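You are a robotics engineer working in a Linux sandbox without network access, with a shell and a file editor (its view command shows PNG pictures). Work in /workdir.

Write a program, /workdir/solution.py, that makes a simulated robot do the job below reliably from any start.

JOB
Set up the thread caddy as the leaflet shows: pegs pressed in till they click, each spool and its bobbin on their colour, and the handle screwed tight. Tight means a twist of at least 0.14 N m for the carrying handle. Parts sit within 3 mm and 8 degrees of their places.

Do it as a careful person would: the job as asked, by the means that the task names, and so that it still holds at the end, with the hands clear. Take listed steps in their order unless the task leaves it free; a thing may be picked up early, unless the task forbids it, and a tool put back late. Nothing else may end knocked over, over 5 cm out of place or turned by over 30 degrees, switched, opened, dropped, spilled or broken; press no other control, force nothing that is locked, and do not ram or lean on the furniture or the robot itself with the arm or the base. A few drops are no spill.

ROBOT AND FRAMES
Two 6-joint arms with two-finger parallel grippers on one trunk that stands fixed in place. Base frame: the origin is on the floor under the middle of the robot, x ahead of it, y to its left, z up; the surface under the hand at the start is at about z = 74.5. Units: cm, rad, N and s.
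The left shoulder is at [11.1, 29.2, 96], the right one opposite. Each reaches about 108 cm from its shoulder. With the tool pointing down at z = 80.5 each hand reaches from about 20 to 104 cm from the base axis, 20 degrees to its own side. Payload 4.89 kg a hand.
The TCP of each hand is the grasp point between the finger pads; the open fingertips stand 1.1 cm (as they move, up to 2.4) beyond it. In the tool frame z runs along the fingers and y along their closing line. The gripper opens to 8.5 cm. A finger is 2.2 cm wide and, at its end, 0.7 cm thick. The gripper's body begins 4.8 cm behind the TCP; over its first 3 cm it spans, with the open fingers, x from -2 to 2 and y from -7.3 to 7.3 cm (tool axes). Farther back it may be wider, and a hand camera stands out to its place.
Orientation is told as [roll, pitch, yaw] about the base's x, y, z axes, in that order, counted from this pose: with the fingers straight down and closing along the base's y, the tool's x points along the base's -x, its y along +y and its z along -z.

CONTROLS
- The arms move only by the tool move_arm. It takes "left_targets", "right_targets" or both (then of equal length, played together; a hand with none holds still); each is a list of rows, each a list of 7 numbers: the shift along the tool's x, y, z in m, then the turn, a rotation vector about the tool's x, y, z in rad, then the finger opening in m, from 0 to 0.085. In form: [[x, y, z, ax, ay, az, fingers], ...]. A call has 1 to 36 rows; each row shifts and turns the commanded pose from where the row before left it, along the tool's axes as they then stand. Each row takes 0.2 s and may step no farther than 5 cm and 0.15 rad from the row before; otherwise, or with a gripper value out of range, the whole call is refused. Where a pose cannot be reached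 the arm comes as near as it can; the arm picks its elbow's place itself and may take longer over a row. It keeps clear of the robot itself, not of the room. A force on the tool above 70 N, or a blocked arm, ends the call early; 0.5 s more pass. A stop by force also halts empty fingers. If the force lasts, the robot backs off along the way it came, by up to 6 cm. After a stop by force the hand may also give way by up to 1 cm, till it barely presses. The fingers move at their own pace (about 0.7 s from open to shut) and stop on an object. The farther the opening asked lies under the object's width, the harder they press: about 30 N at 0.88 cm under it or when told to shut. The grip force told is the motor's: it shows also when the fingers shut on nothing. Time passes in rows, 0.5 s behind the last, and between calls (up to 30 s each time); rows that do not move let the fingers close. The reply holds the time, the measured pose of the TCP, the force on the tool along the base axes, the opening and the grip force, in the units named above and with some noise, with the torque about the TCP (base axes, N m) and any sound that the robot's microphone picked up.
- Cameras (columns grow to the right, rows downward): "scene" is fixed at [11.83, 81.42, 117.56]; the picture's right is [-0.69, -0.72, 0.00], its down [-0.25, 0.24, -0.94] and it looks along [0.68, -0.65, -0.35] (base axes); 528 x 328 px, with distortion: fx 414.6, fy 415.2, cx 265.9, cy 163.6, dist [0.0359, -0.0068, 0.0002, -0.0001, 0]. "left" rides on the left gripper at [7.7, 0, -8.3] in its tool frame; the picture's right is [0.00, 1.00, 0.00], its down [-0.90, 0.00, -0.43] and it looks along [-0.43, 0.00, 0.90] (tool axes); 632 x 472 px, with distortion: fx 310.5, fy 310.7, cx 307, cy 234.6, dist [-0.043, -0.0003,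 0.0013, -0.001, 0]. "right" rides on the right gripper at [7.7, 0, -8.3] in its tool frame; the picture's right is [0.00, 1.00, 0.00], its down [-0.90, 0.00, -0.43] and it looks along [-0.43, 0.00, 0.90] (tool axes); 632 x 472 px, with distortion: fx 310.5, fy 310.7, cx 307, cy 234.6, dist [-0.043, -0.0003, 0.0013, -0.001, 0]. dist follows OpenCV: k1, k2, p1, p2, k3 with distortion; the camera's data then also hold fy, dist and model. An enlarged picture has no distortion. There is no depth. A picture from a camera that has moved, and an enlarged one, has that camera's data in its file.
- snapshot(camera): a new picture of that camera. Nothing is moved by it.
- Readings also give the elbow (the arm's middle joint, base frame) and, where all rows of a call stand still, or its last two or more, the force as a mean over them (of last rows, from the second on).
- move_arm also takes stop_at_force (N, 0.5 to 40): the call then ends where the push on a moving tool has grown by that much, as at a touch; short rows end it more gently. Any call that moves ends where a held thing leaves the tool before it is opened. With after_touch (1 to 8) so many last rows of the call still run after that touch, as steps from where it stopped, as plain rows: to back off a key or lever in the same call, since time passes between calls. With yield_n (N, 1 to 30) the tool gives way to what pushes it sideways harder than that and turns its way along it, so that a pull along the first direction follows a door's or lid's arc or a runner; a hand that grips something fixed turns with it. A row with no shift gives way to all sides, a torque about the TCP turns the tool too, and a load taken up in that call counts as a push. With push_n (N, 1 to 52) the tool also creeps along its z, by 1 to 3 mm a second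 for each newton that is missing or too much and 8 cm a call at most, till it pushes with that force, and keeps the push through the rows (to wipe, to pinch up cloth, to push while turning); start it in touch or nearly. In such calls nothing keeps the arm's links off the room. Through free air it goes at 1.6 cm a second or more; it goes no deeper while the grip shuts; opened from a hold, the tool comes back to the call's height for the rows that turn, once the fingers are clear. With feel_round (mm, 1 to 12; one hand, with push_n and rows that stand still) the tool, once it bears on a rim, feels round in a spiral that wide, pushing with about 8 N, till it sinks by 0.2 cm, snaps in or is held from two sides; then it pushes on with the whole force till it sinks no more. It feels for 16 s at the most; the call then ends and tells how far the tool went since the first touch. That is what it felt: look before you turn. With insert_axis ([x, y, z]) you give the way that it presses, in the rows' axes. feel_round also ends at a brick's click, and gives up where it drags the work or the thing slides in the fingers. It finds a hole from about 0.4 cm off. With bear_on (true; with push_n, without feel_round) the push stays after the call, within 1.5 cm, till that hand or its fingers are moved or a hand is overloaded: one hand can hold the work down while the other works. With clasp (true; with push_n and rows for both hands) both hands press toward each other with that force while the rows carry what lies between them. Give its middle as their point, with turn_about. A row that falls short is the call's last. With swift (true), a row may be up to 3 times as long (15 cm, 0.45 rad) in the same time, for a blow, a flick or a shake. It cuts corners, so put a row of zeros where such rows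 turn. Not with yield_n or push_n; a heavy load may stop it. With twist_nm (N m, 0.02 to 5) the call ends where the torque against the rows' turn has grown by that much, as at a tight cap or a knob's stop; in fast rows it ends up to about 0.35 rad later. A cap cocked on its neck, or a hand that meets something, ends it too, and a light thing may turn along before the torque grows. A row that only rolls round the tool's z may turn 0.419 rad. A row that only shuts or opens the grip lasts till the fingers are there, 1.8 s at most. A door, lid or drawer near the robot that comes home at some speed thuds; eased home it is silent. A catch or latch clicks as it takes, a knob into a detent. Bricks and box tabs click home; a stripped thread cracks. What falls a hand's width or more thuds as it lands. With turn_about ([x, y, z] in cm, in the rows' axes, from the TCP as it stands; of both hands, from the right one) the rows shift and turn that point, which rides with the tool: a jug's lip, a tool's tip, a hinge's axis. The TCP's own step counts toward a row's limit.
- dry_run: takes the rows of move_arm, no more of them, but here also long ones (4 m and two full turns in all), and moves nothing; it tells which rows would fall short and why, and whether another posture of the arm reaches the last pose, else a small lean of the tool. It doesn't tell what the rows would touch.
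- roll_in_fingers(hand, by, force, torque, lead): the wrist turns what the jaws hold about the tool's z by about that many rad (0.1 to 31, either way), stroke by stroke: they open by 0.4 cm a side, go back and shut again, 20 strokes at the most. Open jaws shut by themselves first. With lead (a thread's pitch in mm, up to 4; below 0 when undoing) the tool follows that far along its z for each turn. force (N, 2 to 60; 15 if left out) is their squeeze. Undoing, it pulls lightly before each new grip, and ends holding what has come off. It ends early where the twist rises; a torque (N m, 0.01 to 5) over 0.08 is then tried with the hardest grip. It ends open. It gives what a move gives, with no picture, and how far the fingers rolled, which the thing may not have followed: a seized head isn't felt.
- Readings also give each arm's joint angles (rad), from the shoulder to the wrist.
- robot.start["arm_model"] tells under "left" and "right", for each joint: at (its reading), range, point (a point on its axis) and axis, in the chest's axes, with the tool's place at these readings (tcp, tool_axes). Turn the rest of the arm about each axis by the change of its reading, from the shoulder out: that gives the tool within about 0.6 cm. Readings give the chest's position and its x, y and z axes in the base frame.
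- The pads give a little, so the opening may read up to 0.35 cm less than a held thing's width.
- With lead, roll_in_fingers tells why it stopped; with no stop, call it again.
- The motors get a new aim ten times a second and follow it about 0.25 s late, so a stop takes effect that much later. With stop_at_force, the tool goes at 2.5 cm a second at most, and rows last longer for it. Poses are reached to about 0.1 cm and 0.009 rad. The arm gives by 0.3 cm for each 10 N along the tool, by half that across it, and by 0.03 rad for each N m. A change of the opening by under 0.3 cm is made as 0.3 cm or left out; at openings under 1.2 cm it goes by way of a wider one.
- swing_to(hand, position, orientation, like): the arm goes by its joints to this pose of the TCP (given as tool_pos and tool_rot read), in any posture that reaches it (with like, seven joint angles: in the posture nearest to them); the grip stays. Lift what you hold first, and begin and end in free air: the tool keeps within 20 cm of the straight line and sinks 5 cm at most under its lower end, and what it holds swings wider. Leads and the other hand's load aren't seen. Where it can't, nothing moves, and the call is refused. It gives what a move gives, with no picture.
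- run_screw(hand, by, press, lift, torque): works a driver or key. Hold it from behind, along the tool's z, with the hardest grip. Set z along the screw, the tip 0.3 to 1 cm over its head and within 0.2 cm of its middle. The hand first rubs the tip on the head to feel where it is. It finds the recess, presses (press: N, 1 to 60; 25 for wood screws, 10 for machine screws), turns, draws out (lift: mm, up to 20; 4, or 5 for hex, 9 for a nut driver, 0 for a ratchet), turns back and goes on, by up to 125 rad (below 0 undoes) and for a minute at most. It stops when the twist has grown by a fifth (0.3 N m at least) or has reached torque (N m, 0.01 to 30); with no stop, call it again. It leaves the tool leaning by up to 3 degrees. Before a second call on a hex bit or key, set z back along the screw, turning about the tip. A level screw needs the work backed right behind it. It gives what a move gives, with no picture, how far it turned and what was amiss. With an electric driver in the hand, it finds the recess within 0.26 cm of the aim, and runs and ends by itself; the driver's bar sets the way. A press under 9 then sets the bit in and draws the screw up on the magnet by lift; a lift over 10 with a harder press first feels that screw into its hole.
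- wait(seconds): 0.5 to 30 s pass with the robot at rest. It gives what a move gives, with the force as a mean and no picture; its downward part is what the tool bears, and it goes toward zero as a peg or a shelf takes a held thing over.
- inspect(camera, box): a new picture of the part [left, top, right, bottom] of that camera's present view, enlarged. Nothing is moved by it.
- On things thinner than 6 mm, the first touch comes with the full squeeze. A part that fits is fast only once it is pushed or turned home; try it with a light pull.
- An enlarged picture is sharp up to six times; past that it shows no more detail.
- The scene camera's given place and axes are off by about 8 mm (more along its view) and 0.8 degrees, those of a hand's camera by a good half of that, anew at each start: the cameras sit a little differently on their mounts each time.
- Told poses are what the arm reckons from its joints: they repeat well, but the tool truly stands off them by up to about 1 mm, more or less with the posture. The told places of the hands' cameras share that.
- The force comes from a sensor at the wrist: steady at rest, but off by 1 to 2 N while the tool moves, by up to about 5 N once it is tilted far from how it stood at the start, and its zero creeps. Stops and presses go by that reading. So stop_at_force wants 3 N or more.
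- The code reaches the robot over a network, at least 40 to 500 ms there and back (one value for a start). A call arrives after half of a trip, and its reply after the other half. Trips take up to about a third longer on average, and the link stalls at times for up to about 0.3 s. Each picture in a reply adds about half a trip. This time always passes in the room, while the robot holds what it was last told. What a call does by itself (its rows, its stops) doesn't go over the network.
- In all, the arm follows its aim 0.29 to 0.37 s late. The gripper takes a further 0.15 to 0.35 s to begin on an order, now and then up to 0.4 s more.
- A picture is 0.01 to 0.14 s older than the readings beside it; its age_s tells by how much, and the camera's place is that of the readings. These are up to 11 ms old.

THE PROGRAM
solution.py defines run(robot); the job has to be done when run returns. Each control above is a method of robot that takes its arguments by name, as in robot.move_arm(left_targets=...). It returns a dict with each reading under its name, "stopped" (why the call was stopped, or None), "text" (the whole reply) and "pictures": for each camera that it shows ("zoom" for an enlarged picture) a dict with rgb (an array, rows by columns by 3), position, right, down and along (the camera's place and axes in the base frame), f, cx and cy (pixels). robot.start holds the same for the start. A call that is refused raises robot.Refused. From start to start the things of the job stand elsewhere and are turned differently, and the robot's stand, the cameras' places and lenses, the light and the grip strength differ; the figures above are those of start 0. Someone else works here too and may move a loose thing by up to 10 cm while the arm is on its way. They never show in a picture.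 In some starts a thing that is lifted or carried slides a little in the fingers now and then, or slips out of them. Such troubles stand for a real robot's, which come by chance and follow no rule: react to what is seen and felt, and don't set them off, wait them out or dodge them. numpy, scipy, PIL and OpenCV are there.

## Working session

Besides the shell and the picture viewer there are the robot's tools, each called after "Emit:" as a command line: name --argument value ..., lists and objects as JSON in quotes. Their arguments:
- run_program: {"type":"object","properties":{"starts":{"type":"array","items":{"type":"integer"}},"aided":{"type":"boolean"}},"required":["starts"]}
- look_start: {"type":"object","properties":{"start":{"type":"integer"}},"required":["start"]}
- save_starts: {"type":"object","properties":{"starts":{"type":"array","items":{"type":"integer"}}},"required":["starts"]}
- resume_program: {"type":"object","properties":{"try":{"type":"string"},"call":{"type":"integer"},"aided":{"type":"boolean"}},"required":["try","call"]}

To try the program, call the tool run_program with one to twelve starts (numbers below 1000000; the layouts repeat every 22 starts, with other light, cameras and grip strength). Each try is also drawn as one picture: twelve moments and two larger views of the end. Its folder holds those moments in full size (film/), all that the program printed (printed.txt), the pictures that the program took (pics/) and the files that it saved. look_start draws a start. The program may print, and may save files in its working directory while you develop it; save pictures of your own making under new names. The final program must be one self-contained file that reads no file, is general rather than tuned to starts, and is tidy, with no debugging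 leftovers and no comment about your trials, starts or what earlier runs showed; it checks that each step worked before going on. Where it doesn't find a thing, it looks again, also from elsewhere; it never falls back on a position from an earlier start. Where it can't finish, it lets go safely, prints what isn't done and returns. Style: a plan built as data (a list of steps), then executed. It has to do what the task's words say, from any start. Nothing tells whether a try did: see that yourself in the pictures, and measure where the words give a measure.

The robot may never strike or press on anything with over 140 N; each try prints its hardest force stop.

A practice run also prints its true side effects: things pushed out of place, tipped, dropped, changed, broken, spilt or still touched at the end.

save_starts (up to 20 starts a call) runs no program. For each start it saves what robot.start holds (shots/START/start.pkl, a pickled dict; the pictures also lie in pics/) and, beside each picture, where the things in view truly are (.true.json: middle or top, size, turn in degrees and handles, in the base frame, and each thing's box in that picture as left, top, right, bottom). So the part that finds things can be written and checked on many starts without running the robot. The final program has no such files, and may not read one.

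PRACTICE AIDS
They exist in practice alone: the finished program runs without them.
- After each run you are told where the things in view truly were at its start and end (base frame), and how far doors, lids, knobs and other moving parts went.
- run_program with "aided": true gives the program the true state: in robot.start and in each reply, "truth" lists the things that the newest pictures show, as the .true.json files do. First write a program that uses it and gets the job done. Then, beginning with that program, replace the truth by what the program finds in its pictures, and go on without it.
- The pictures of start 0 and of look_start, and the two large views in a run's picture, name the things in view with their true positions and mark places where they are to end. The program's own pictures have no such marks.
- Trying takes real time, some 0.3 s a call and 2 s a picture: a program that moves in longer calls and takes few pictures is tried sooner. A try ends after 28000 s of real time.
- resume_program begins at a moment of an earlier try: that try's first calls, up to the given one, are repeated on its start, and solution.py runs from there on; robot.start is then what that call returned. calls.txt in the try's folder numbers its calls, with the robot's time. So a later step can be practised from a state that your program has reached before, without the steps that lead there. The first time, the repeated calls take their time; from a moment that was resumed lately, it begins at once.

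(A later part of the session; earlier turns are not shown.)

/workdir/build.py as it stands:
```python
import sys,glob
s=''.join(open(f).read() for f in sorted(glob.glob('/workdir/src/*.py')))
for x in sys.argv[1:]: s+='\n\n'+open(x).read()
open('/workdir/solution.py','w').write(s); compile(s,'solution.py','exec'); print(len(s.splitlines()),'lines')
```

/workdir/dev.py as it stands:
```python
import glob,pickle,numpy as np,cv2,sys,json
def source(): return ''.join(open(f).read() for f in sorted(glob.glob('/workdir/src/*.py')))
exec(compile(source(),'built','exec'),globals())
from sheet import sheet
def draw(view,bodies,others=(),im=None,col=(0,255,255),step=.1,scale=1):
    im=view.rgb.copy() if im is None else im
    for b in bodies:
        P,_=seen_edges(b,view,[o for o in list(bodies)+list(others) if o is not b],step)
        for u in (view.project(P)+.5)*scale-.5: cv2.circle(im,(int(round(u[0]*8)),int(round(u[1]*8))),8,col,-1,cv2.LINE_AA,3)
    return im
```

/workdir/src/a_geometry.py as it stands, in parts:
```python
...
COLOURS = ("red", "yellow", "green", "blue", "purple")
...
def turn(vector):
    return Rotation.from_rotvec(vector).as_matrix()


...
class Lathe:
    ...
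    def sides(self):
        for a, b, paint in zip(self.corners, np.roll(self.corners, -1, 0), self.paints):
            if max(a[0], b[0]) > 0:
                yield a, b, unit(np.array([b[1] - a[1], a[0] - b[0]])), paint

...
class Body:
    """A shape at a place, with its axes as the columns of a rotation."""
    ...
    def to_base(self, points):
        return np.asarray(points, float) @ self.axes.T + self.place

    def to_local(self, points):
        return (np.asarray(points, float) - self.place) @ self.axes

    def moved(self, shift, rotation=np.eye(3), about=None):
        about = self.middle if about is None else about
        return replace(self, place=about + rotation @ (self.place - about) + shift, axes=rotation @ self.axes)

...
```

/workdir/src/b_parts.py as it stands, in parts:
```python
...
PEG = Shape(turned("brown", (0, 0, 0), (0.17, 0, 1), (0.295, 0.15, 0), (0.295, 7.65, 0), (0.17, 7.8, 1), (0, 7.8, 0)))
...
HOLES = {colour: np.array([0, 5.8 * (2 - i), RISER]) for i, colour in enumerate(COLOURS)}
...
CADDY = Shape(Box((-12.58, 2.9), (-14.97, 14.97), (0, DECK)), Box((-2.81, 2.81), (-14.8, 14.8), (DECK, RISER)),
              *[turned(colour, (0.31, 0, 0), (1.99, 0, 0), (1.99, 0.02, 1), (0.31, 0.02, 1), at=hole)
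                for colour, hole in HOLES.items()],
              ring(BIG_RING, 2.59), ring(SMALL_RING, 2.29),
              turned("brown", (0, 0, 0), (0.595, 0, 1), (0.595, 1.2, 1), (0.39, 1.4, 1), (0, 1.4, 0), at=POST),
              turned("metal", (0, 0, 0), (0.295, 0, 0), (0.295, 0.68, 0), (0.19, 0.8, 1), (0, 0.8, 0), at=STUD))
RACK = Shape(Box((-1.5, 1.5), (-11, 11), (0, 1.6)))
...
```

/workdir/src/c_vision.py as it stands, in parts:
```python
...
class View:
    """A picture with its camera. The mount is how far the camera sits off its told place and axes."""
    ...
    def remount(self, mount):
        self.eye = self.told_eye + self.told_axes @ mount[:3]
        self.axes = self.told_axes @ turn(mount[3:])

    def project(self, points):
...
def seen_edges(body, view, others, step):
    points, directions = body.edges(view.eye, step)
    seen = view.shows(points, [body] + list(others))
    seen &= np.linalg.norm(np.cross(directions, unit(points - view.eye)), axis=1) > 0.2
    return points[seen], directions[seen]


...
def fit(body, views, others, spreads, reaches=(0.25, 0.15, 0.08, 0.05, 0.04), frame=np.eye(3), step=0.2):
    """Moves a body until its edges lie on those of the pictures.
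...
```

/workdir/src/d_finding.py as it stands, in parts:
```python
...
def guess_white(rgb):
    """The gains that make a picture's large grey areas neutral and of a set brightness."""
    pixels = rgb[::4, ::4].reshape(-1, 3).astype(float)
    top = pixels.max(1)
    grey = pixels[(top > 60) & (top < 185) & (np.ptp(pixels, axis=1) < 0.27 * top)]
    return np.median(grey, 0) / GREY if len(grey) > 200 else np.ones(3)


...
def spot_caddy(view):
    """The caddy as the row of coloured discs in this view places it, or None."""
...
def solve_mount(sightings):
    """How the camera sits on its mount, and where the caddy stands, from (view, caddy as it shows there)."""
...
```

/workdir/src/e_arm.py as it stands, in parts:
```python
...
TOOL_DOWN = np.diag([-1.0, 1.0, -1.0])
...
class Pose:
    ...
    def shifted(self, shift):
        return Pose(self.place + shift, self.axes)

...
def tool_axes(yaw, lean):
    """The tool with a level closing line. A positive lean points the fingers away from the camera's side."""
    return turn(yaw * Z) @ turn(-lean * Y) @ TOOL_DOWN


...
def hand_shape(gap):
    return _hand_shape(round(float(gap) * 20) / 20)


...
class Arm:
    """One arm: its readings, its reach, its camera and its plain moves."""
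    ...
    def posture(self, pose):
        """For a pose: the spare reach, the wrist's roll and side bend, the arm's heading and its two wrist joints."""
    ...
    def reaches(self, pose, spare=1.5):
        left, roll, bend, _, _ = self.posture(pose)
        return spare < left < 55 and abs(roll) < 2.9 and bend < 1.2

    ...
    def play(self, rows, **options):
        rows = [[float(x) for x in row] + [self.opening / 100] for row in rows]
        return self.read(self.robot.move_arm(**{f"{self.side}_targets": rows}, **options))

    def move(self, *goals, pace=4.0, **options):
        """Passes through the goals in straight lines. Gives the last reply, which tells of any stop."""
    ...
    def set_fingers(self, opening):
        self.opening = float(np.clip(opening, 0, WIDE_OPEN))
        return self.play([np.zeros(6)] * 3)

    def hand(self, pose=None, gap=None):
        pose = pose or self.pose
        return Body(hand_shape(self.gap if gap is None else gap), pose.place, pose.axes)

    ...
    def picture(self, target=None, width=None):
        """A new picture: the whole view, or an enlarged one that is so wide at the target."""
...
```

Emit:
run_program --starts '[12,13,14,15,16,17,18,19,20,21]' --aided true

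```text
start 12: the program ran to its end; ended at 76 s after 37 calls; force stops 0; side effects: none; picture: runs/010_start12/film.png
truly, at the start (base frame, cm): red spool middle [65.8, 48.8, 77.4], turned -127.0 degrees; red bobbin middle [60.9, 3.0, 75.5], turned -1.0 degrees; yellow spool middle [64.7, 32.6, 77.4], turned -137.0 degrees; yellow bobbin middle [67.0, -26.0, 75.8], turned -57.0 degrees; green spool middle [57.8, 53.0, 77.0], turned 13.0 degrees; green bobbin middle [70.2, -10.1, 75.8], turned -124.0 degrees; blue spool middle [66.0, 43.2, 77.4], turned 98.0 degrees; blue bobbin middle [80.6, -18.4, 75.8], turned 92.0 degrees; purple spool middle [76.9, 52.4, 77.4], turned 132.0 degrees; purple bobbin middle [95.6, -12.7, 75.8], turned -99.0 degrees; pincushion middle [87.9, 41.7, 77.2], turned -75.0 degrees; thimble middle [70.9, 5.6, 76.4], turned 179.0 degrees; tape measure middle [90.5, -28.1, 76.3], turned 58.0 degrees; spool peg middle [65.5, 17.7, 79.4], turned -85.0 degrees; spool peg middle [65.9, 13.2, 79.4], turned -85.0 degrees; spool peg middle [66.3, 8.7, 79.4], turned -85.0 degrees
truly, at the end (base frame, cm): red spool middle [65.8, 48.8, 77.4], turned -127.0 degrees; red bobbin middle [60.9, 3.0, 75.5], turned -1.0 degrees; yellow spool middle [64.7, 32.6, 77.4], turned -137.0 degrees; yellow bobbin middle [67.0, -26.0, 75.8], turned -57.0 degrees; green spool middle [57.8, 53.0, 77.0], turned 13.0 degrees; green bobbin middle [70.2, -10.1, 75.8], turned -124.0 degrees; blue spool middle [66.0, 43.2, 77.4], turned 98.0 degrees; blue bobbin middle [80.6, -18.4, 75.8], turned 92.0 degrees; purple spool middle [76.9, 52.4, 77.4], turned 132.0 degrees; purple bobbin middle [95.6, -12.7, 75.8], turned -99.0 degrees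; pincushion middle [87.9, 41.7, 77.2], turned -75.0 degrees; thimble middle [70.9, 5.6, 76.4], turned 179.0 degrees; tape measure middle [90.5, -28.1, 76.3], turned 58.0 degrees; spool peg middle [65.5, 17.7, 79.4], turned -85.0 degrees; spool peg middle [65.9, 13.2, 79.4], turned -85.0 degrees; spool peg middle [66.3, 8.7, 79.4], turned -85.0 degrees
start True
right 4 [-0.528  -0.3418  0.6885 -0.0035  0.0017 -0.0007] [85.53 10.42 75.2 ] 0.0876 0.015 0.1
left 4 [ 2.150e-01 -3.828e-01  4.607e-01  6.000e-04 -1.000e-04  4.000e-04] [85.56 10.4  75.2 ] 0.0858 0.012 0.05

start 13: the program ran to its end; ended at 57 s after 37 calls; force stops 0; side effects: none; picture: runs/010_start13/film.png
truly, at the start (base frame, cm): red spool middle [71.8, 28.8, 77.4], turned 125.0 degrees; red bobbin middle [51.0, -18.0, 75.5], turned 7.0 degrees; yellow spool middle [58.5, 3.5, 77.4], turned 163.0 degrees; yellow bobbin middle [58.8, -41.1, 75.8], turned -30.0 degrees; green spool middle [62.9, 17.5, 77.4], turned 11.0 degrees; green bobbin middle [53.7, -43.1, 75.8], turned 179.0 degrees; blue spool middle [60.1, 32.0, 77.4], turned 30.0 degrees; blue bobbin middle [57.8, -23.5, 75.8], turned -78.0 degrees; purple spool middle [71.7, 20.6, 77.4], turned -167.0 degrees; purple bobbin middle [73.0, -33.1, 75.8], turned -31.0 degrees; pincushion middle [87.0, 16.3, 77.2], turned -8.0 degrees; thimble middle [81.5, -35.9, 76.4], turned -164.0 degrees; tape measure middle [74.1, -45.7, 76.3], turned -150.0 degrees; spool peg middle [58.0, -1.5, 79.4], turned -94.0 degrees; spool peg middle [57.6, -6.0, 79.4], turned -94.0 degrees; spool peg middle [57.3, -10.5, 79.4], turned -94.0 degrees
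truly, at the end (base frame, cm): red spool middle [71.8, 28.8, 77.4], turned 125.0 degrees; red bobbin middle [51.0, -18.0, 75.5], turned 7.0 degrees; yellow spool middle [58.5, 3.5, 77.4], turned 163.0 degrees; yellow bobbin middle [58.8, -41.1, 75.8], turned -30.0 degrees; green spool middle [62.9, 17.5, 77.4], turned 11.0 degrees; green bobbin middle [53.7, -43.1, 75.8], turned 179.0 degrees; blue spool middle [60.1, 32.0, 77.4], turned 30.0 degrees; blue bobbin middle [57.8, -23.5, 75.8], turned -78.0 degrees; purple spool middle [71.7, 20.6, 77.4], turned -167.0 degrees; purple bobbin middle [73.0, -33.1, 75.8], turned -31.0 degrees; pincushion middle [87.0, 16.3, 77.2], turned -8.0 degrees; thimble middle [81.5, -35.9, 76.4], turned -164.0 degrees; tape measure middle [74.1, -45.7, 76.3], turned -150.0 degrees; spool peg middle [58.0, -1.5, 79.4], turned -94.0 degrees; spool peg middle [57.6, -6.0, 79.4], turned -94.0 degrees; spool peg middle [57.3, -10.5, 79.4], turned -94.0 degrees
start True
right 4 [-0.1905 -0.2683  0.87   -0.0043 -0.0035 -0.0027] [ 76.59 -11.83  75.2 ] -0.0663 0.012 0.05
left 4 [ 0.4326  0.1354  0.133  -0.0093  0.0062 -0.0124] [ 76.59 -11.7   75.2 ] -0.0645 0.03 0.05

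start 14: the program ran to its end; ended at 59 s after 37 calls; force stops 0; side effects: none; picture: runs/010_start14/film.png
truly, at the start (base frame, cm): red spool middle [83.7, 15.5, 77.4], turned 97.0 degrees; red bobbin middle [61.4, -42.1, 75.8], turned 47.0 degrees; yellow spool middle [73.6, 31.0, 77.4], turned 78.0 degrees; yellow bobbin middle [54.7, -51.3, 75.5], turned -159.0 degrees; green spool middle [82.6, 25.9, 77.4], turned -121.0 degrees; green bobbin middle [73.3, -42.3, 75.8], turned 144.0 degrees; blue spool middle [64.9, 14.8, 77.4], turned -13.0 degrees; blue bobbin middle [71.3, -49.8, 75.8], turned -102.0 degrees; purple spool middle [63.4, 7.7, 77.4], turned -62.0 degrees; purple bobbin middle [88.3, -31.8, 75.8], turned 133.0 degrees; pincushion middle [90.4, 23.6, 77.2], turned 144.0 degrees; thimble middle [75.8, -35.6, 76.4], turned -48.0 degrees; tape measure middle [81.8, -49.7, 76.3], turned 151.0 degrees; spool peg middle [66.7, -1.5, 79.4], turned -97.0 degrees; spool peg middle [66.2, -6.0, 79.4], turned -97.0 degrees; spool peg middle [65.6, -10.4, 79.4], turned -97.0 degrees
truly, at the end (base frame, cm): red spool middle [83.7, 15.5, 77.4], turned 97.0 degrees; red bobbin middle [61.4, -42.1, 75.8], turned 47.0 degrees; yellow spool middle [73.6, 31.0, 77.4], turned 78.0 degrees; yellow bobbin middle [54.7, -51.3, 75.5], turned -159.0 degrees; green spool middle [82.6, 25.9, 77.4], turned -121.0 degrees; green bobbin middle [73.3, -42.3, 75.8], turned 144.0 degrees; blue spool middle [64.9, 14.8, 77.4], turned -13.0 degrees; blue bobbin middle [71.3, -49.8, 75.8], turned -102.0 degrees; purple spool middle [63.4, 7.7, 77.4], turned -62.0 degrees; purple bobbin middle [88.3, -31.8, 75.8], turned 133.0 degrees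; pincushion middle [90.4, 23.6, 77.2], turned 144.0 degrees; thimble middle [75.8, -35.6, 76.4], turned -48.0 degrees; tape measure middle [81.8, -49.7, 76.3], turned 151.0 degrees; spool peg middle [66.7, -1.5, 79.4], turned -97.0 degrees; spool peg middle [66.2, -6.0, 79.4], turned -97.0 degrees; spool peg middle [65.6, -10.4, 79.4], turned -97.0 degrees
start True
right 4 [-0.0726  0.0834 -0.3426  0.0005 -0.0122 -0.005 ] [ 84.8 -12.8  75.2] -0.1245 0.014 0.05
left 4 [-0.0526  0.2951  0.0939 -0.0025  0.0072  0.001 ] [ 84.8  -12.82  75.2 ] -0.1242 0.011 0.15

start 15: the program ran to its end; ended at 68 s after 37 calls; force stops 0; side effects: none; picture: runs/010_start15/film.png
truly, at the start (base frame, cm): red spool middle [69.5, 20.2, 77.4], turned 35.0 degrees; red bobbin middle [63.3, -25.1, 75.8], turned 96.0 degrees; yellow spool middle [68.5, 29.0, 77.4], turned -6.0 degrees; yellow bobbin middle [64.9, -15.4, 75.8], turned 27.0 degrees; green spool middle [87.8, 25.0, 77.4], turned 98.0 degrees; green bobbin middle [72.0, -40.0, 75.8], turned 35.0 degrees; blue spool middle [65.8, 11.2, 77.4], turned -81.0 degrees; blue bobbin middle [66.4, -42.0, 75.8], turned -88.0 degrees; purple spool middle [76.6, 38.1, 77.4], turned 147.0 degrees; purple bobbin middle [86.5, -20.6, 75.8], turned -107.0 degrees; pincushion middle [91.1, 33.7, 77.2], turned 48.0 degrees; thimble middle [74.2, -21.7, 76.4], turned 70.0 degrees; tape measure middle [84.2, -33.4, 76.3], turned -38.0 degrees; spool peg middle [69.1, 9.3, 79.4], turned -98.0 degrees; spool peg middle [68.5, 4.8, 79.4], turned -98.0 degrees; spool peg middle [67.9, 0.3, 79.4], turned -98.0 degrees
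truly, at the end (base frame, cm): red spool middle [69.5, 20.2, 77.4], turned 35.0 degrees; red bobbin middle [63.3, -25.1, 75.8], turned 96.0 degrees; yellow spool middle [68.5, 29.0, 77.4], turned -6.0 degrees; yellow bobbin middle [64.9, -15.4, 75.8], turned 27.0 degrees; green spool middle [87.8, 25.0, 77.4], turned 98.0 degrees; green bobbin middle [72.0, -40.0, 75.8], turned 35.0 degrees; blue spool middle [65.8, 11.2, 77.4], turned -81.0 degrees; blue bobbin middle [66.4, -42.0, 75.8], turned -88.0 degrees; purple spool middle [76.6, 38.1, 77.4], turned 147.0 degrees; purple bobbin middle [86.5, -20.6, 75.8], turned -107.0 degrees; pincushion middle [91.1, 33.7, 77.2], turned 48.0 degrees; thimble middle [74.2, -21.7, 76.4], turned 70.0 degrees; tape measure middle [84.2, -33.4, 76.3], turned -38.0 degrees; spool peg middle [69.1, 9.3, 79.4], turned -98.0 degrees; spool peg middle [68.5, 4.8, 79.4], turned -98.0 degrees; spool peg middle [67.9, 0.3, 79.4], turned -98.0 degrees
start True
right 4 [-0.2219  0.1465  0.1464 -0.0027  0.0006  0.0022] [87.05 -2.16 75.2 ] -0.1352 0.016 0.05
left 4 [-0.0198 -0.0908  0.5807 -0.002   0.0008 -0.0059] [87.07 -2.18 75.2 ] -0.1288 0.009 0.05

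start 16: the program ran to its end; ended at 68 s after 37 calls; force stops 0; side effects: none; picture: runs/010_start16/film.png
truly, at the start (base frame, cm): red spool middle [66.9, 57.7, 76.0], turned -4.0 degrees; red bobbin middle [61.2, -23.3, 75.8], turned 45.0 degrees; yellow spool middle [54.9, 57.0, 76.0], turned 8.0 degrees; yellow bobbin middle [69.2, -24.5, 75.8], turned -138.0 degrees; green spool middle [51.8, 25.8, 77.4], turned -114.0 degrees; green bobbin middle [54.2, -22.3, 75.8], turned -108.0 degrees; blue spool middle [56.2, 33.0, 77.4], turned 130.0 degrees; blue bobbin middle [49.8, -16.2, 75.5], turned 20.0 degrees; purple spool middle [66.9, 35.5, 77.4], turned -178.0 degrees; purple bobbin middle [80.4, -0.7, 75.8], turned 102.0 degrees; pincushion middle [79.2, 52.0, 77.2], turned 44.0 degrees; thimble middle [76.0, -11.7, 76.4], turned -143.0 degrees; tape measure middle [81.3, -22.0, 76.3], turned 152.0 degrees; spool peg middle [54.5, 20.1, 79.4], turned -89.0 degrees; spool peg middle [54.7, 15.6, 79.4], turned -89.0 degrees; spool peg middle [54.8, 11.1, 79.4], turned -89.0 degrees
truly, at the end (base frame, cm): red spool middle [66.9, 57.7, 76.0], turned -4.0 degrees; red bobbin middle [61.2, -23.3, 75.8], turned 45.0 degrees; yellow spool middle [54.9, 57.0, 76.0], turned 8.0 degrees; yellow bobbin middle [69.2, -24.5, 75.8], turned -138.0 degrees; green spool middle [51.8, 25.8, 77.4], turned -114.0 degrees; green bobbin middle [54.2, -22.3, 75.8], turned -108.0 degrees; blue spool middle [56.2, 33.0, 77.4], turned 130.0 degrees; blue bobbin middle [49.8, -16.2, 75.5], turned 20.0 degrees; purple spool middle [66.9, 35.5, 77.4], turned -178.0 degrees; purple bobbin middle [80.4, -0.7, 75.8], turned 102.0 degrees;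 pincushion middle [79.2, 52.0, 77.2], turned 44.0 degrees; thimble middle [76.0, -11.7, 76.4], turned -143.0 degrees; tape measure middle [81.3, -22.0, 76.3], turned 152.0 degrees; spool peg middle [54.5, 20.1, 79.4], turned -89.0 degrees; spool peg middle [54.7, 15.6, 79.4], turned -89.0 degrees; spool peg middle [54.8, 11.1, 79.4], turned -89.0 degrees
start True
right 4 [-0.3504  0.052  -1.0406 -0.0022 -0.0031  0.0076] [74.08 11.53 75.2 ] 0.0233 0.01 0.05
left 4 [ 0.5162  0.0083  0.4621  0.0016 -0.0018  0.0062] [74.08 11.69 75.2 ] 0.0282 0.012 0.05

start 17: the program ran to its end; ended at 64 s after 37 calls; force stops 0; side effects: none; picture: runs/010_start17/film.png
truly, at the start (base frame, cm): red spool middle [61.2, 29.0, 77.4], turned 39.0 degrees; red bobbin middle [63.9, -1.7, 75.8], turned 8.0 degrees; yellow spool middle [54.7, 37.7, 77.4], turned 111.0 degrees; yellow bobbin middle [85.7, -31.5, 75.8], turned -65.0 degrees; green spool middle [58.8, 21.9, 77.4], turned -157.0 degrees; green bobbin middle [64.4, -14.8, 75.1], turned -89.0 degrees; blue spool middle [70.9, 29.8, 77.4], turned 162.0 degrees; blue bobbin middle [71.2, -0.5, 75.8], turned -138.0 degrees; purple spool middle [70.2, 49.4, 77.4], turned 11.0 degrees; purple bobbin middle [90.7, -13.9, 75.8], turned -134.0 degrees; pincushion middle [80.7, 30.0, 77.2], turned -156.0 degrees; thimble middle [94.9, -4.7, 76.4], turned -76.0 degrees; tape measure middle [98.5, -19.3, 76.3], turned 50.0 degrees; spool peg middle [64.0, 14.5, 79.4], turned -77.0 degrees; spool peg middle [65.1, 10.1, 79.4], turned -77.0 degrees; spool peg middle [66.1, 5.7, 79.4], turned -77.0 degrees
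truly, at the end (base frame, cm): red spool middle [61.2, 29.0, 77.4], turned 39.0 degrees; red bobbin middle [63.9, -1.7, 75.8], turned 8.0 degrees; yellow spool middle [54.7, 37.7, 77.4], turned 111.0 degrees; yellow bobbin middle [85.7, -31.5, 75.8], turned -65.0 degrees; green spool middle [58.8, 21.9, 77.4], turned -157.0 degrees; green bobbin middle [64.4, -14.8, 75.1], turned -89.0 degrees; blue spool middle [70.9, 29.8, 77.4], turned 162.0 degrees; blue bobbin middle [71.2, -0.5, 75.8], turned -138.0 degrees; purple spool middle [70.2, 49.4, 77.4], turned 11.0 degrees; purple bobbin middle [90.7, -13.9, 75.8], turned -134.0 degrees; pincushion middle [80.7, 30.0, 77.2], turned -156.0 degrees; thimble middle [94.9, -4.7, 76.4], turned -76.0 degrees; tape measure middle [98.5, -19.3, 76.3], turned 50.0 degrees; spool peg middle [64.0, 14.5, 79.4], turned -77.0 degrees; spool peg middle [65.1, 10.1, 79.4], turned -77.0 degrees; spool peg middle [66.1, 5.7, 79.4], turned -77.0 degrees
start True
right 4 [-0.6474 -0.4336  0.2542 -0.004   0.0023  0.0051] [84.98 10.08 75.2 ] 0.2287 0.015 0.1
left 4 [-1.902e-01  6.070e-02  9.201e-01 -9.000e-04  2.100e-03  1.110e-02] [85.02 10.17 75.2 ] 0.2323 0.021 0.05

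start 18: the program ran to its end; ended at 55 s after 37 calls; force stops 0; side effects: none; picture: runs/010_start18/film.png
truly, at the start (base frame, cm): red spool middle [62.4, 29.7, 77.4], turned -164.0 degrees; red bobbin middle [58.6, -34.8, 75.8], turned 53.0 degrees; yellow spool middle [62.6, 39.3, 76.7], turned -121.0 degrees; yellow bobbin middle [47.7, -20.1, 75.8], turned -115.0 degrees; green spool middle [49.6, 24.1, 77.4], turned -29.0 degrees; green bobbin middle [42.6, -44.9, 75.8], turned 99.0 degrees; blue spool middle [46.9, 16.8, 77.4], turned 51.0 degrees; blue bobbin middle [60.6, -44.9, 75.8], turned -44.0 degrees; purple spool middle [67.8, 21.7, 77.4], turned -15.0 degrees; purple bobbin middle [67.9, -30.3, 75.8], turned -18.0 degrees; pincushion middle [76.0, 19.4, 77.2], turned 178.0 degrees; thimble middle [74.7, -25.6, 76.4], turned 170.0 degrees; tape measure middle [71.7, -43.1, 76.3], turned 127.0 degrees; spool peg middle [49.9, 2.8, 79.4], turned -94.0 degrees; spool peg middle [49.6, -1.7, 79.4], turned -94.0 degrees; spool peg middle [49.3, -6.2, 79.4], turned -94.0 degrees
truly, at the end (base frame, cm): red spool middle [62.4, 29.7, 77.4], turned -164.0 degrees; red bobbin middle [58.6, -34.8, 75.8], turned 53.0 degrees; yellow spool middle [62.6, 39.3, 76.7], turned -121.0 degrees; yellow bobbin middle [47.7, -20.1, 75.8], turned -115.0 degrees; green spool middle [49.6, 24.1, 77.4], turned -29.0 degrees; green bobbin middle [42.6, -44.9, 75.8], turned 99.0 degrees; blue spool middle [46.9, 16.8, 77.4], turned 51.0 degrees; blue bobbin middle [60.6, -44.9, 75.8], turned -44.0 degrees; purple spool middle [67.8, 21.7, 77.4], turned -15.0 degrees; purple bobbin middle [67.9, -30.3, 75.8], turned -18.0 degrees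; pincushion middle [76.0, 19.4, 77.2], turned 178.0 degrees; thimble middle [74.7, -25.6, 76.4], turned 170.0 degrees; tape measure middle [71.7, -43.1, 76.3], turned 127.0 degrees; spool peg middle [49.9, 2.8, 79.4], turned -94.0 degrees; spool peg middle [49.6, -1.7, 79.4], turned -94.0 degrees; spool peg middle [49.3, -6.2, 79.4], turned -94.0 degrees
start True
right 4 [ 0.3233 -0.0303  0.6132 -0.0012  0.0063 -0.0101] [68.5  -7.51 75.2 ] -0.068 0.02 0.05
left 4 [ 0.3927  0.3066  1.0473 -0.0023  0.0044  0.0037] [68.6  -7.58 75.2 ] -0.07 0.018 0.05

start 19: the program ran to its end; ended at 73 s after 37 calls; force stops 0; side effects: none; picture: runs/010_start19/film.png
truly, at the start (base frame, cm): red spool middle [71.8, 46.7, 77.4], turned 176.0 degrees; red bobbin middle [60.9, -4.2, 75.8], turned -50.0 degrees; yellow spool middle [70.8, 41.5, 77.4], turned 19.0 degrees; yellow bobbin middle [76.3, -29.2, 75.8], turned -18.0 degrees; green spool middle [74.7, 35.1, 77.4], turned 6.0 degrees; green bobbin middle [60.8, -12.5, 75.4], turned 34.0 degrees; blue spool middle [58.1, 36.8, 77.4], turned 95.0 degrees; blue bobbin middle [69.0, -33.5, 75.8], turned 150.0 degrees; purple spool middle [67.7, 54.9, 76.0], turned 23.0 degrees; purple bobbin middle [89.5, -11.3, 75.8], turned 177.0 degrees; pincushion middle [78.0, 51.2, 77.2], turned 162.0 degrees; thimble middle [79.4, -13.3, 76.4], turned -148.0 degrees; tape measure middle [89.3, -28.3, 76.3], turned 148.0 degrees; spool peg middle [62.4, 16.4, 79.4], turned -81.0 degrees; spool peg middle [63.0, 11.9, 79.4], turned -81.0 degrees; spool peg middle [63.7, 7.5, 79.4], turned -81.0 degrees
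truly, at the end (base frame, cm): red spool middle [71.8, 46.7, 77.4], turned 176.0 degrees; red bobbin middle [60.9, -4.2, 75.8], turned -50.0 degrees; yellow spool middle [70.8, 41.5, 77.4], turned 19.0 degrees; yellow bobbin middle [76.3, -29.2, 75.8], turned -18.0 degrees; green spool middle [74.7, 35.1, 77.4], turned 6.0 degrees; green bobbin middle [60.8, -12.5, 75.4], turned 34.0 degrees; blue spool middle [58.1, 36.8, 77.4], turned 95.0 degrees; blue bobbin middle [69.0, -33.5, 75.8], turned 150.0 degrees; purple spool middle [67.7, 54.9, 76.0], turned 23.0 degrees; purple bobbin middle [89.5, -11.3, 75.8], turned 177.0 degrees; pincushion middle [78.0, 51.2, 77.2], turned 162.0 degrees; thimble middle [79.4, -13.3, 76.4], turned -148.0 degrees; tape measure middle [89.3, -28.3, 76.3], turned 148.0 degrees; spool peg middle [62.4, 16.4, 79.4], turned -81.0 degrees; spool peg middle [63.0, 11.9, 79.4], turned -81.0 degrees; spool peg middle [63.7, 7.5, 79.4], turned -81.0 degrees
start True
right 4 [-0.1704  0.3265  0.4407 -0.0016 -0.0026 -0.0027] [82.85 10.45 75.2 ] 0.1529 0.02 0.05
left 4 [ 0.1826  0.2578 -0.0518 -0.0029  0.0018 -0.0013] [82.81 10.42 75.2 ] 0.1543 0.012 0.05

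start 20: the program ran to its end; ended at 56 s after 37 calls; force stops 0; side effects: none; picture: runs/010_start20/film.png
truly, at the start (base frame, cm): red spool middle [60.8, 29.1, 77.4], turned 70.0 degrees; red bobbin middle [65.4, -28.6, 75.8], turned -155.0 degrees; yellow spool middle [46.3, 52.0, 76.0], turned -3.0 degrees; yellow bobbin middle [60.5, -28.8, 75.8], turned 136.0 degrees; green spool middle [61.3, 44.5, 77.4], turned 135.0 degrees; green bobbin middle [70.2, -29.0, 75.8], turned 2.0 degrees; blue spool middle [51.5, 23.8, 77.4], turned -68.0 degrees; blue bobbin middle [55.9, -6.8, 75.8], turned -47.0 degrees; purple spool middle [62.7, 54.9, 76.7], turned -97.0 degrees; purple bobbin middle [73.7, -11.8, 75.8], turned 63.0 degrees; pincushion middle [70.2, 35.3, 77.2], turned -178.0 degrees; thimble middle [82.2, -15.7, 76.4], turned -120.0 degrees; tape measure middle [81.6, -23.6, 76.3], turned 128.0 degrees; spool peg middle [54.5, 14.4, 79.4], turned -86.0 degrees; spool peg middle [54.8, 9.9, 79.4], turned -86.0 degrees; spool peg middle [55.1, 5.4, 79.4], turned -86.0 degrees
truly, at the end (base frame, cm): red spool middle [60.8, 29.1, 77.4], turned 70.0 degrees; red bobbin middle [65.4, -28.6, 75.8], turned -155.0 degrees; yellow bobbin middle [60.5, -28.8, 75.8], turned 136.0 degrees; green spool middle [61.3, 44.5, 77.4], turned 135.0 degrees; green bobbin middle [70.2, -29.0, 75.8], turned 2.0 degrees; blue spool middle [51.5, 23.8, 77.4], turned -68.0 degrees; blue bobbin middle [55.9, -6.8, 75.8], turned -47.0 degrees; purple spool middle [62.7, 54.9, 76.7], turned -97.0 degrees; purple bobbin middle [73.7, -11.8, 75.8], turned 63.0 degrees; pincushion middle [70.2, 35.3, 77.2], turned -178.0 degrees; thimble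 middle [82.2, -15.7, 76.4], turned -120.0 degrees; tape measure middle [81.6, -23.6, 76.3], turned 128.0 degrees; spool peg middle [54.5, 14.4, 79.4], turned -86.0 degrees; spool peg middle [54.8, 9.9, 79.4], turned -86.0 degrees; spool peg middle [55.1, 5.4, 79.4], turned -86.0 degrees; spool peg middle [55.4, 1.0, 79.4], turned -86.0 degrees
start True
right 4 [-0.0901  0.2659  0.3911 -0.0014  0.0052 -0.0039] [74.31  6.68 75.2 ] 0.0664 0.018 0.05
left 4 [-0.0157  0.023   0.7541 -0.0057  0.0049  0.009 ] [74.37  6.75 75.2 ] 0.0715 0.02 0.05

start 21: the program ran to its end; ended at 62 s after 37 calls; force stops 0; side effects: none; picture: runs/010_start21/film.png
truly, at the start (base frame, cm): red spool middle [42.4, 58.5, 77.4], turned 38.0 degrees; red bobbin middle [48.5, -4.7, 75.8], turned -145.0 degrees; yellow spool middle [42.3, 49.5, 77.4], turned -46.0 degrees; yellow bobbin middle [45.3, 7.6, 75.5], turned -87.0 degrees; green spool middle [52.9, 49.3, 77.4], turned 154.0 degrees; green bobbin middle [72.1, -16.4, 75.8], turned -31.0 degrees; blue spool middle [51.8, 59.6, 77.4], turned 45.0 degrees; blue bobbin middle [51.7, -18.9, 75.8], turned 112.0 degrees; purple spool middle [56.0, 55.0, 77.4], turned 9.0 degrees; purple bobbin middle [63.0, 0.5, 75.8], turned -53.0 degrees; pincushion middle [68.1, 55.7, 77.2], turned -56.0 degrees; thimble middle [73.5, -1.8, 76.4], turned -68.0 degrees; tape measure middle [74.3, -7.4, 76.3], turned -121.0 degrees; spool peg middle [48.3, 25.3, 79.4], turned -80.0 degrees; spool peg middle [49.1, 20.8, 79.4], turned -80.0 degrees; spool peg middle [49.8, 16.4, 79.4], turned -80.0 degrees
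truly, at the end (base frame, cm): red spool middle [42.4, 58.5, 77.4], turned 38.0 degrees; red bobbin middle [48.5, -4.7, 75.8], turned -145.0 degrees; yellow spool middle [42.3, 49.5, 77.4], turned -46.0 degrees; yellow bobbin middle [45.3, 7.6, 75.5], turned -87.0 degrees; green spool middle [52.9, 49.3, 77.4], turned 154.0 degrees; green bobbin middle [72.1, -16.4, 75.8], turned -31.0 degrees; blue spool middle [51.8, 59.6, 77.4], turned 45.0 degrees; blue bobbin middle [51.7, -18.9, 75.8], turned 112.0 degrees; purple spool middle [56.0, 55.0, 77.4], turned 9.0 degrees; purple bobbin middle [63.0, 0.5, 75.8], turned -53.0 degrees; pincushion middle [68.1, 55.7, 77.2], turned -56.0 degrees; thimble middle [73.5, -1.8, 76.4], turned -68.0 degrees; tape measure middle [74.3, -7.4, 76.3], turned -121.0 degrees; spool peg middle [48.3, 25.3, 79.4], turned -80.0 degrees; spool peg middle [49.1, 20.8, 79.4], turned -80.0 degrees; spool peg middle [49.8, 16.4, 79.4], turned -80.0 degrees
start True
right 4 [ 3.180e-02 -1.351e-01  3.578e-01 -7.400e-03 -1.300e-03  3.000e-04] [68.86 19.71 75.2 ] 0.1726 0.011 0.05
left 4 [-0.0429  0.0516 -0.1177 -0.0077 -0.0063 -0.0077] [68.88 19.73 75.2 ] 0.1712 0.01 0.05
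```

```bash
cd /workdir && cat sheet.py; mkdir -p data; for s in $(seq 0 21); do cp runs/0{09,10}_start$s/survey.pkl data/survey$s.pkl 2>/dev/null; done; ls -la data | head -30
cat > sv.py <<'EOF'
from dev import *
def load(s):
    D=pickle.load(open(f'/workdir/data/survey{s}.pkl','rb'))
    out={'truth':D['truth'],'start':D['start']}
    for side in('right','left'):
        d=D[side]
        for k in('cal','tiles'):
            L=[]
            for dd,p,R in d[k]:
                v=View.__new__(View); v.__dict__.update(dd); v.blockers=[Body(hand_shape(8.5),p,R)]; v.remount(d['mount']); L.append(v)
            out[side+'_'+k]=L
        out[side+'_caddy']=Body(CADDY,*d['caddy'])
    return out
def grid(ims,cols,w=None):
    if w: ims=[cv2.resize(i,(w,int(i.shape[0]*w/i.shape[1])),interpolation=cv2.INTER_AREA) for i in ims]
    ims=list(ims)+[np.zeros_like(ims[0])]*(-len(ims)%cols)
    return np.vstack([np.hstack(ims[i:i+cols]) for i in range(0,len(ims),cols)])
def save(im,name='v/s.png'): cv2.imwrite(name,np.ascontiguousarray(im[...,::-1]))
if __name__=='__main__':
    S=load(int(sys.argv[1]))
    L,R=S['left_tiles'],S['right_tiles']
    save(grid([v.rgb for v in(L[3],L[0],R[0],R[3],L[2],L[1],R[1],R[2])],4,500))
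EOF
python sv.py 12
```

```text
import sys,cv2,numpy as np,glob
def sheet(ims,out,cols=4,w=480,labels=None):
    h=int(w*472/632); T=[]
    for i,im in enumerate(ims):
        t=cv2.resize(im,(w,h),interpolation=cv2.INTER_AREA).copy()
        cv2.putText(t,str(labels[i] if labels else i),(3,16),0,.5,(0,0,0),3); cv2.putText(t,str(labels[i] if labels else i),(3,16),0,.5,(255,255,0),1)
        T.append(t)
    while len(T)%cols: T.append(T[0]*0)
    cv2.imwrite(out,np.vstack([np.hstack(T[i:i+cols]) for i in range(0,len(T),cols)])[:,:,::-1])
if __name__=='__main__':
    run,a,b=sys.argv[1],int(sys.argv[2]),int(sys.argv[3])
    cols=int(sys.argv[4]) if len(sys.argv)>4 else 4; w=int(sys.argv[5]) if len(sys.argv)>5 else 400
    d=glob.glob(f'runs/{run}*')[0]
    fs=[f for f in sorted(glob.glob(d+'/pics/*.png')) if a<=int(f.split('/')[-1].split('_')[0])<=b]
    sheet([cv2.imread(f)[:,:,::-1] for f in fs],'v/s.png',cols,w,[f.split('/')[-1][:-4] for f in fs])
total 8
drwxr-xr-x 2 agent agent 4096 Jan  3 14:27 .
drwxr-xr-x 9 agent agent 4096 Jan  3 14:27 ..Traceback (most recent call last):
  File "/workdir/sv.py", line 20, in <module>
    S=load(int(sys.argv[1]))
  File "/workdir/sv.py", line 3, in load
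    D=pickle.load(open(f'/workdir/data/survey{s}.pkl','rb'))
                  ~~~~^^^^^^^^^^^^^^^^^^^^^^^^^^^^^^^^^^^^^
FileNotFoundError: [Errno 2] No such file or directory: '/workdir/data/survey12.pkl'
```

View /workdir/v/s.png

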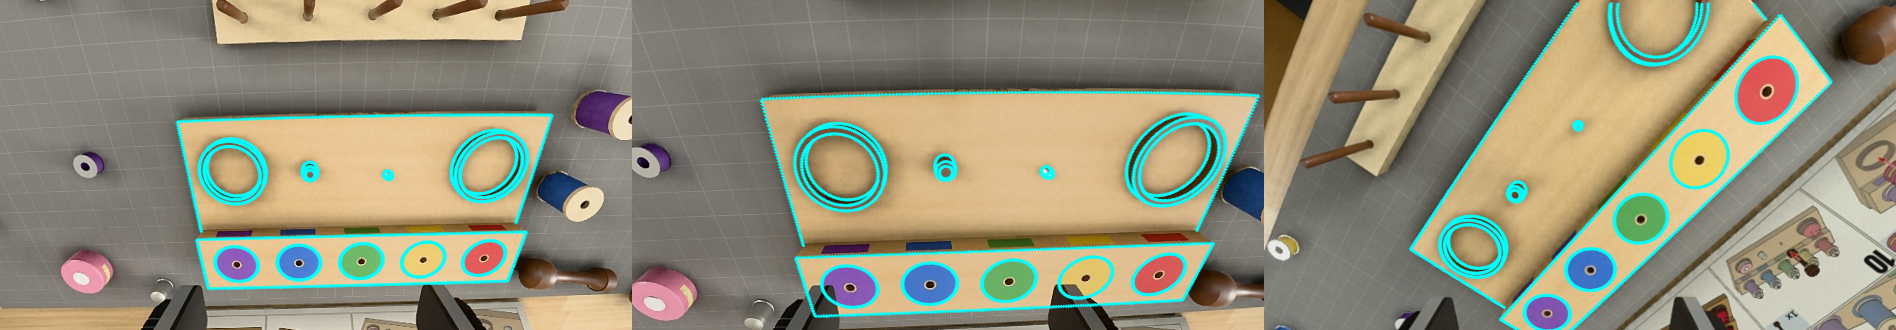

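```bash
cd /workdir && for s in $(seq 0 11); do cp runs/009_start$s/survey.pkl data/survey$s.pkl; done; for s in $(seq 12 21); do cp runs/010_start$s/survey.pkl data/survey$s.pkl; done; du -sh data; python sv.py 12
```

```text
350M	data
```

View /workdir/v/s.png

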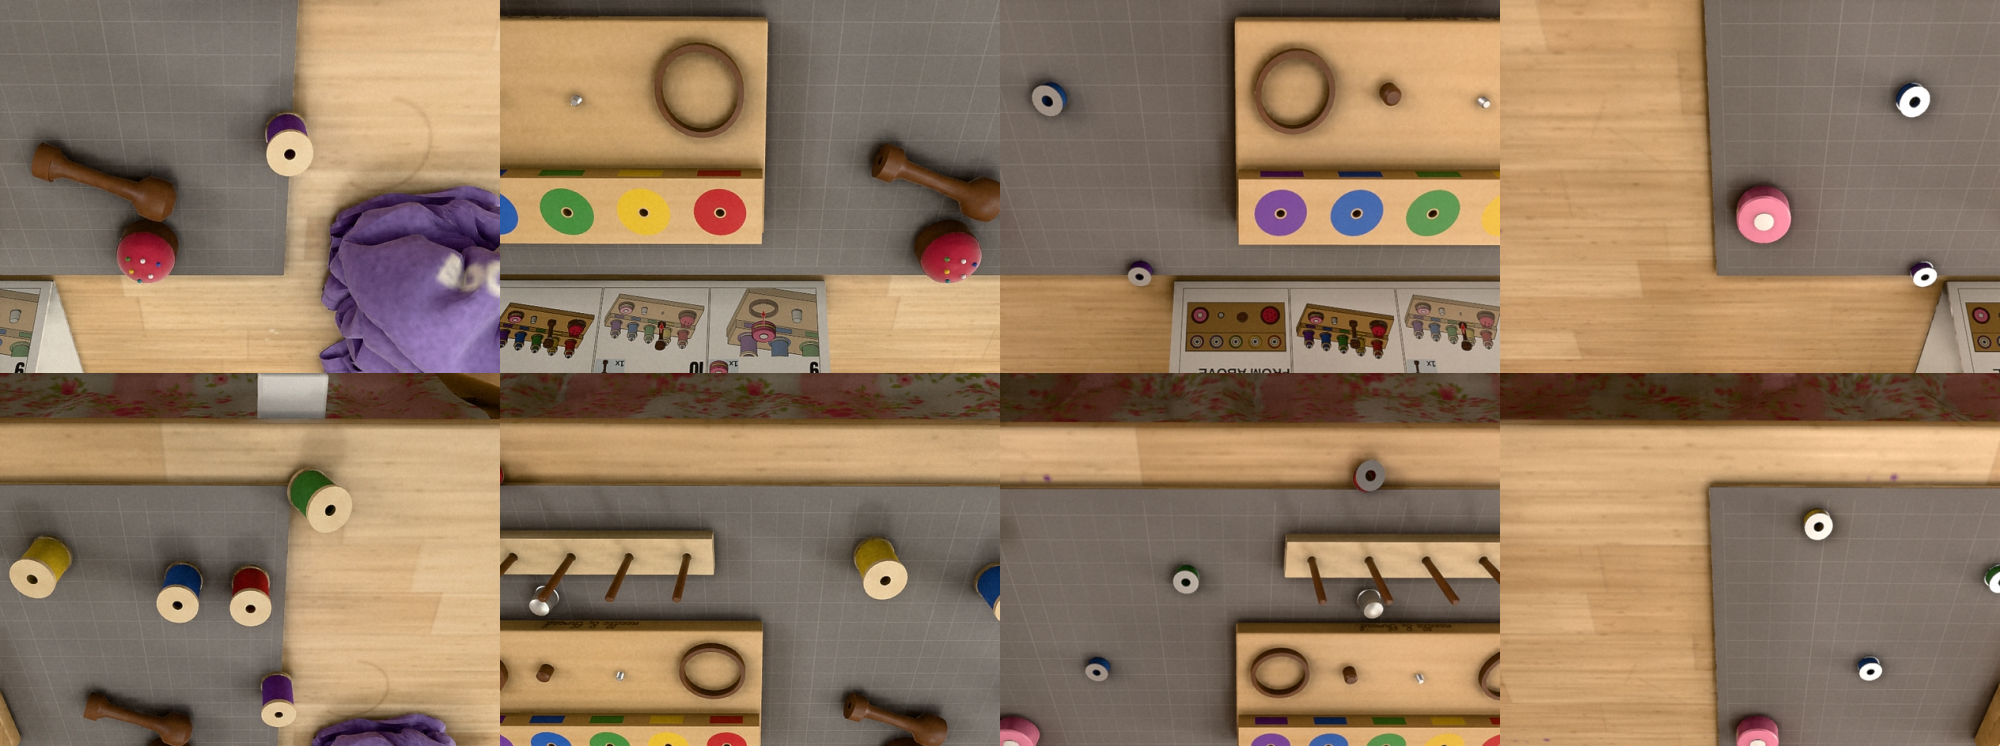

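```bash
cd /workdir && cat > x_common.py <<'EOF'
import pickle
np.set_printoptions(precision=2,suppress=True,linewidth=150)
def calib(robot,sides):
    arms={s:Arm(robot,s) for s in('left','right')}
    caddy=None
    for s,a in arms.items():
        pic=robot.start['pictures'][s]; a.white=guess_white(pic['rgb'])
        caddy=caddy or spot_caddy(View(pic,white=a.white,blockers=[a.hand()]))
    for a in arms.values(): a.park=Pose(np.array([42,a.sign*52,110.]),TOOL_DOWN)
    arms['left'].move(arms['left'].park)
    for y in (0,-15,15):
        if caddy is None:
            a=arms['right']; a.move(Pose(np.array([62,y,108.]),TOOL_DOWN)); v=a.picture(); a.white=v.white=guess_white(v.rgb); caddy=spot_caddy(v)
    arms['right'].move(arms['right'].park)
    for s in sides:
        a=arms[s]; yaw=np.arctan2(caddy.axes[1,0],caddy.axes[0,0])
        target=caddy.to_base([-4,3*a.sign,3]); head=a.posture(Pose(target,TOOL_DOWN))[3]
        for lean in np.arange(.05,.9,.05):
            R=tool_axes(head,lean); base=Pose(target-15*R[:,2],R)
            if a.reaches(base,3): break
        poses=[Pose(base.place,R@turn(k*Z)) for k in(1.3,0,-1.3)]+[Pose(base.place+caddy.axes@[-5,9*a.sign,5],tool_axes(yaw,lean))]
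        sight=[]
        a.move(Pose(np.r_[base.place[:2]-caddy.axes[:2,0]*6,101],poses[0].axes))
        for p in poses:
            a.move(p); v=a.picture(); a.white=v.white=guess_white(v.rgb); c=spot_caddy(v)
            if c is not None: sight.append((v,c))
        a.mount,caddy,err=solve_mount(sight)
        if s!=sides[-1]: a.move(a.park)
    return arms,caddy
def say(tag,a,r,caddy=None):
    p=a.pose.place if caddy is None else caddy.to_local(a.pose.place)
    extra=[l for l in r['text'].splitlines() if not l.startswith(('left_','right_','chest','clock'))]
    print(tag,p,'F',a.force.round(1),'gap',a.gap,r[a.side+'_gripper_force'],'|',r['stopped'],'|',' / '.join(extra)[:400],[k for k in r if not k.startswith(('left','right','chest')) and k not in('text','stopped','clock','pictures','truth')])
def shot(name,view,bodies=()):
    im=view.rgb.copy()
    for b in bodies:
        P,_=seen_edges(b,view,[o for o in bodies if o is not b],.15)
        for u in view.project(P): cv2.circle(im,(int(round(u[0]*8)),int(round(u[1]*8))),6,(0,255,255),-1,cv2.LINE_AA,3)
    cv2.imwrite(name+'.png',im[...,::-1])
EOF
cat > x_peg.py <<'EOF'
def run(robot):
    T=robot.start['truth']
    arms,caddy=calib(robot,['left']); a=arms['left']; yaw=np.arctan2(caddy.axes[1,0],caddy.axes[0,0])
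    print(caddy.place,yaw)
    R=tool_axes(yaw,0)
    pegs=[np.array(t['centre']) for t in T if 'peg' in t['name']]
    for k,colour in enumerate(COLOURS[:3]):
        peg=Body(PEG,pegs[k]-3.9*Z); top=peg.to_base([0,0,7.8])
        a.opening=3
        a.move(Pose(top+9*Z+2*caddy.axes[:,1],R)); v1=a.picture(peg.middle,14)
        a.move(Pose(top+4*Z,R)); v2=a.picture(peg.middle,14)
        rack=Body(RACK,caddy.to_base([-19.3,0,0]),caddy.axes)
        peg,sup=fit(peg,[v1,v2],[rack],(.3,.3,.02,.03,.03,1e-4)); print('peg',peg.middle-pegs[k],peg.axis,sup); shot(f'a{k}',v2,[peg])
        top=peg.to_base([0,0,7.8])
        a.move(Pose(top+3*Z,R),Pose(top-0.3*Z,R),pace=2); r=a.set_fingers(0); say('grip',a,r,caddy)
        g=Pose(a.pose.place,a.pose.axes)
        r=a.move(g.shifted(1*Z),pace=.4); say('lift',a,r,caddy)
        r=a.move(g.shifted(10*Z)); 
        hole=caddy.to_base(HOLES[colour]); off=g.place-peg.place
        a.move(Pose(hole+off+6*Z,R),Pose(hole+off+.8*Z,R))
        held=peg.moved(a.pose.place-g.place)
        v=a.picture(hole+2*Z,12); h2,sup=fit(held,[v],[caddy],(.2,.2,.01,.03,.03,1e-4)); c2,s2=fit(caddy,[v],[held],(.2,.2,.001,1e-4,1e-4,.002))
        print('held',h2.place-held.place,h2.axis,sup,'caddy',c2.to_base(HOLES[colour])-hole,s2); shot(f'b{k}',v,[h2,c2])
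        d=c2.to_base(HOLES[colour])-h2.place; d[2]=0
        a.move(a.pose.shifted(d))
        r=a.move(a.pose.shifted(-3.5*Z),pace=.3,stop_at_force=5); say('touch',a,r,caddy); print('  tip below riser',hole[2]-(a.pose.place-off)[2])
        for f in (10,20,30,45):
            r=a.play([np.zeros(6)]*10,push_n=f); say(f'push{f}',a,r,caddy); print('  tip below riser',(hole[2]-(a.pose.place-off)[2]).round(2))
            if 'click' in r['text']: break
        if k==0: print(r['text'])
        a.set_fingers(3); a.move(a.pose.shifted(5*Z)); v=a.picture(hole+2*Z,12)
        p3,sup=fit(Body(PEG,hole-1.5*Z),[v],[caddy],(.01,.01,1,.002,.002,1e-4),(.6,.4,.25,.15,.08,.05)); print('seated',p3.place-hole,sup); shot(f'c{k}',v,[p3,caddy])
        a.move(a.pose.shifted(5*Z))
EOF
python build.py x_common.py x_peg.py
```

```text
711 lines
```

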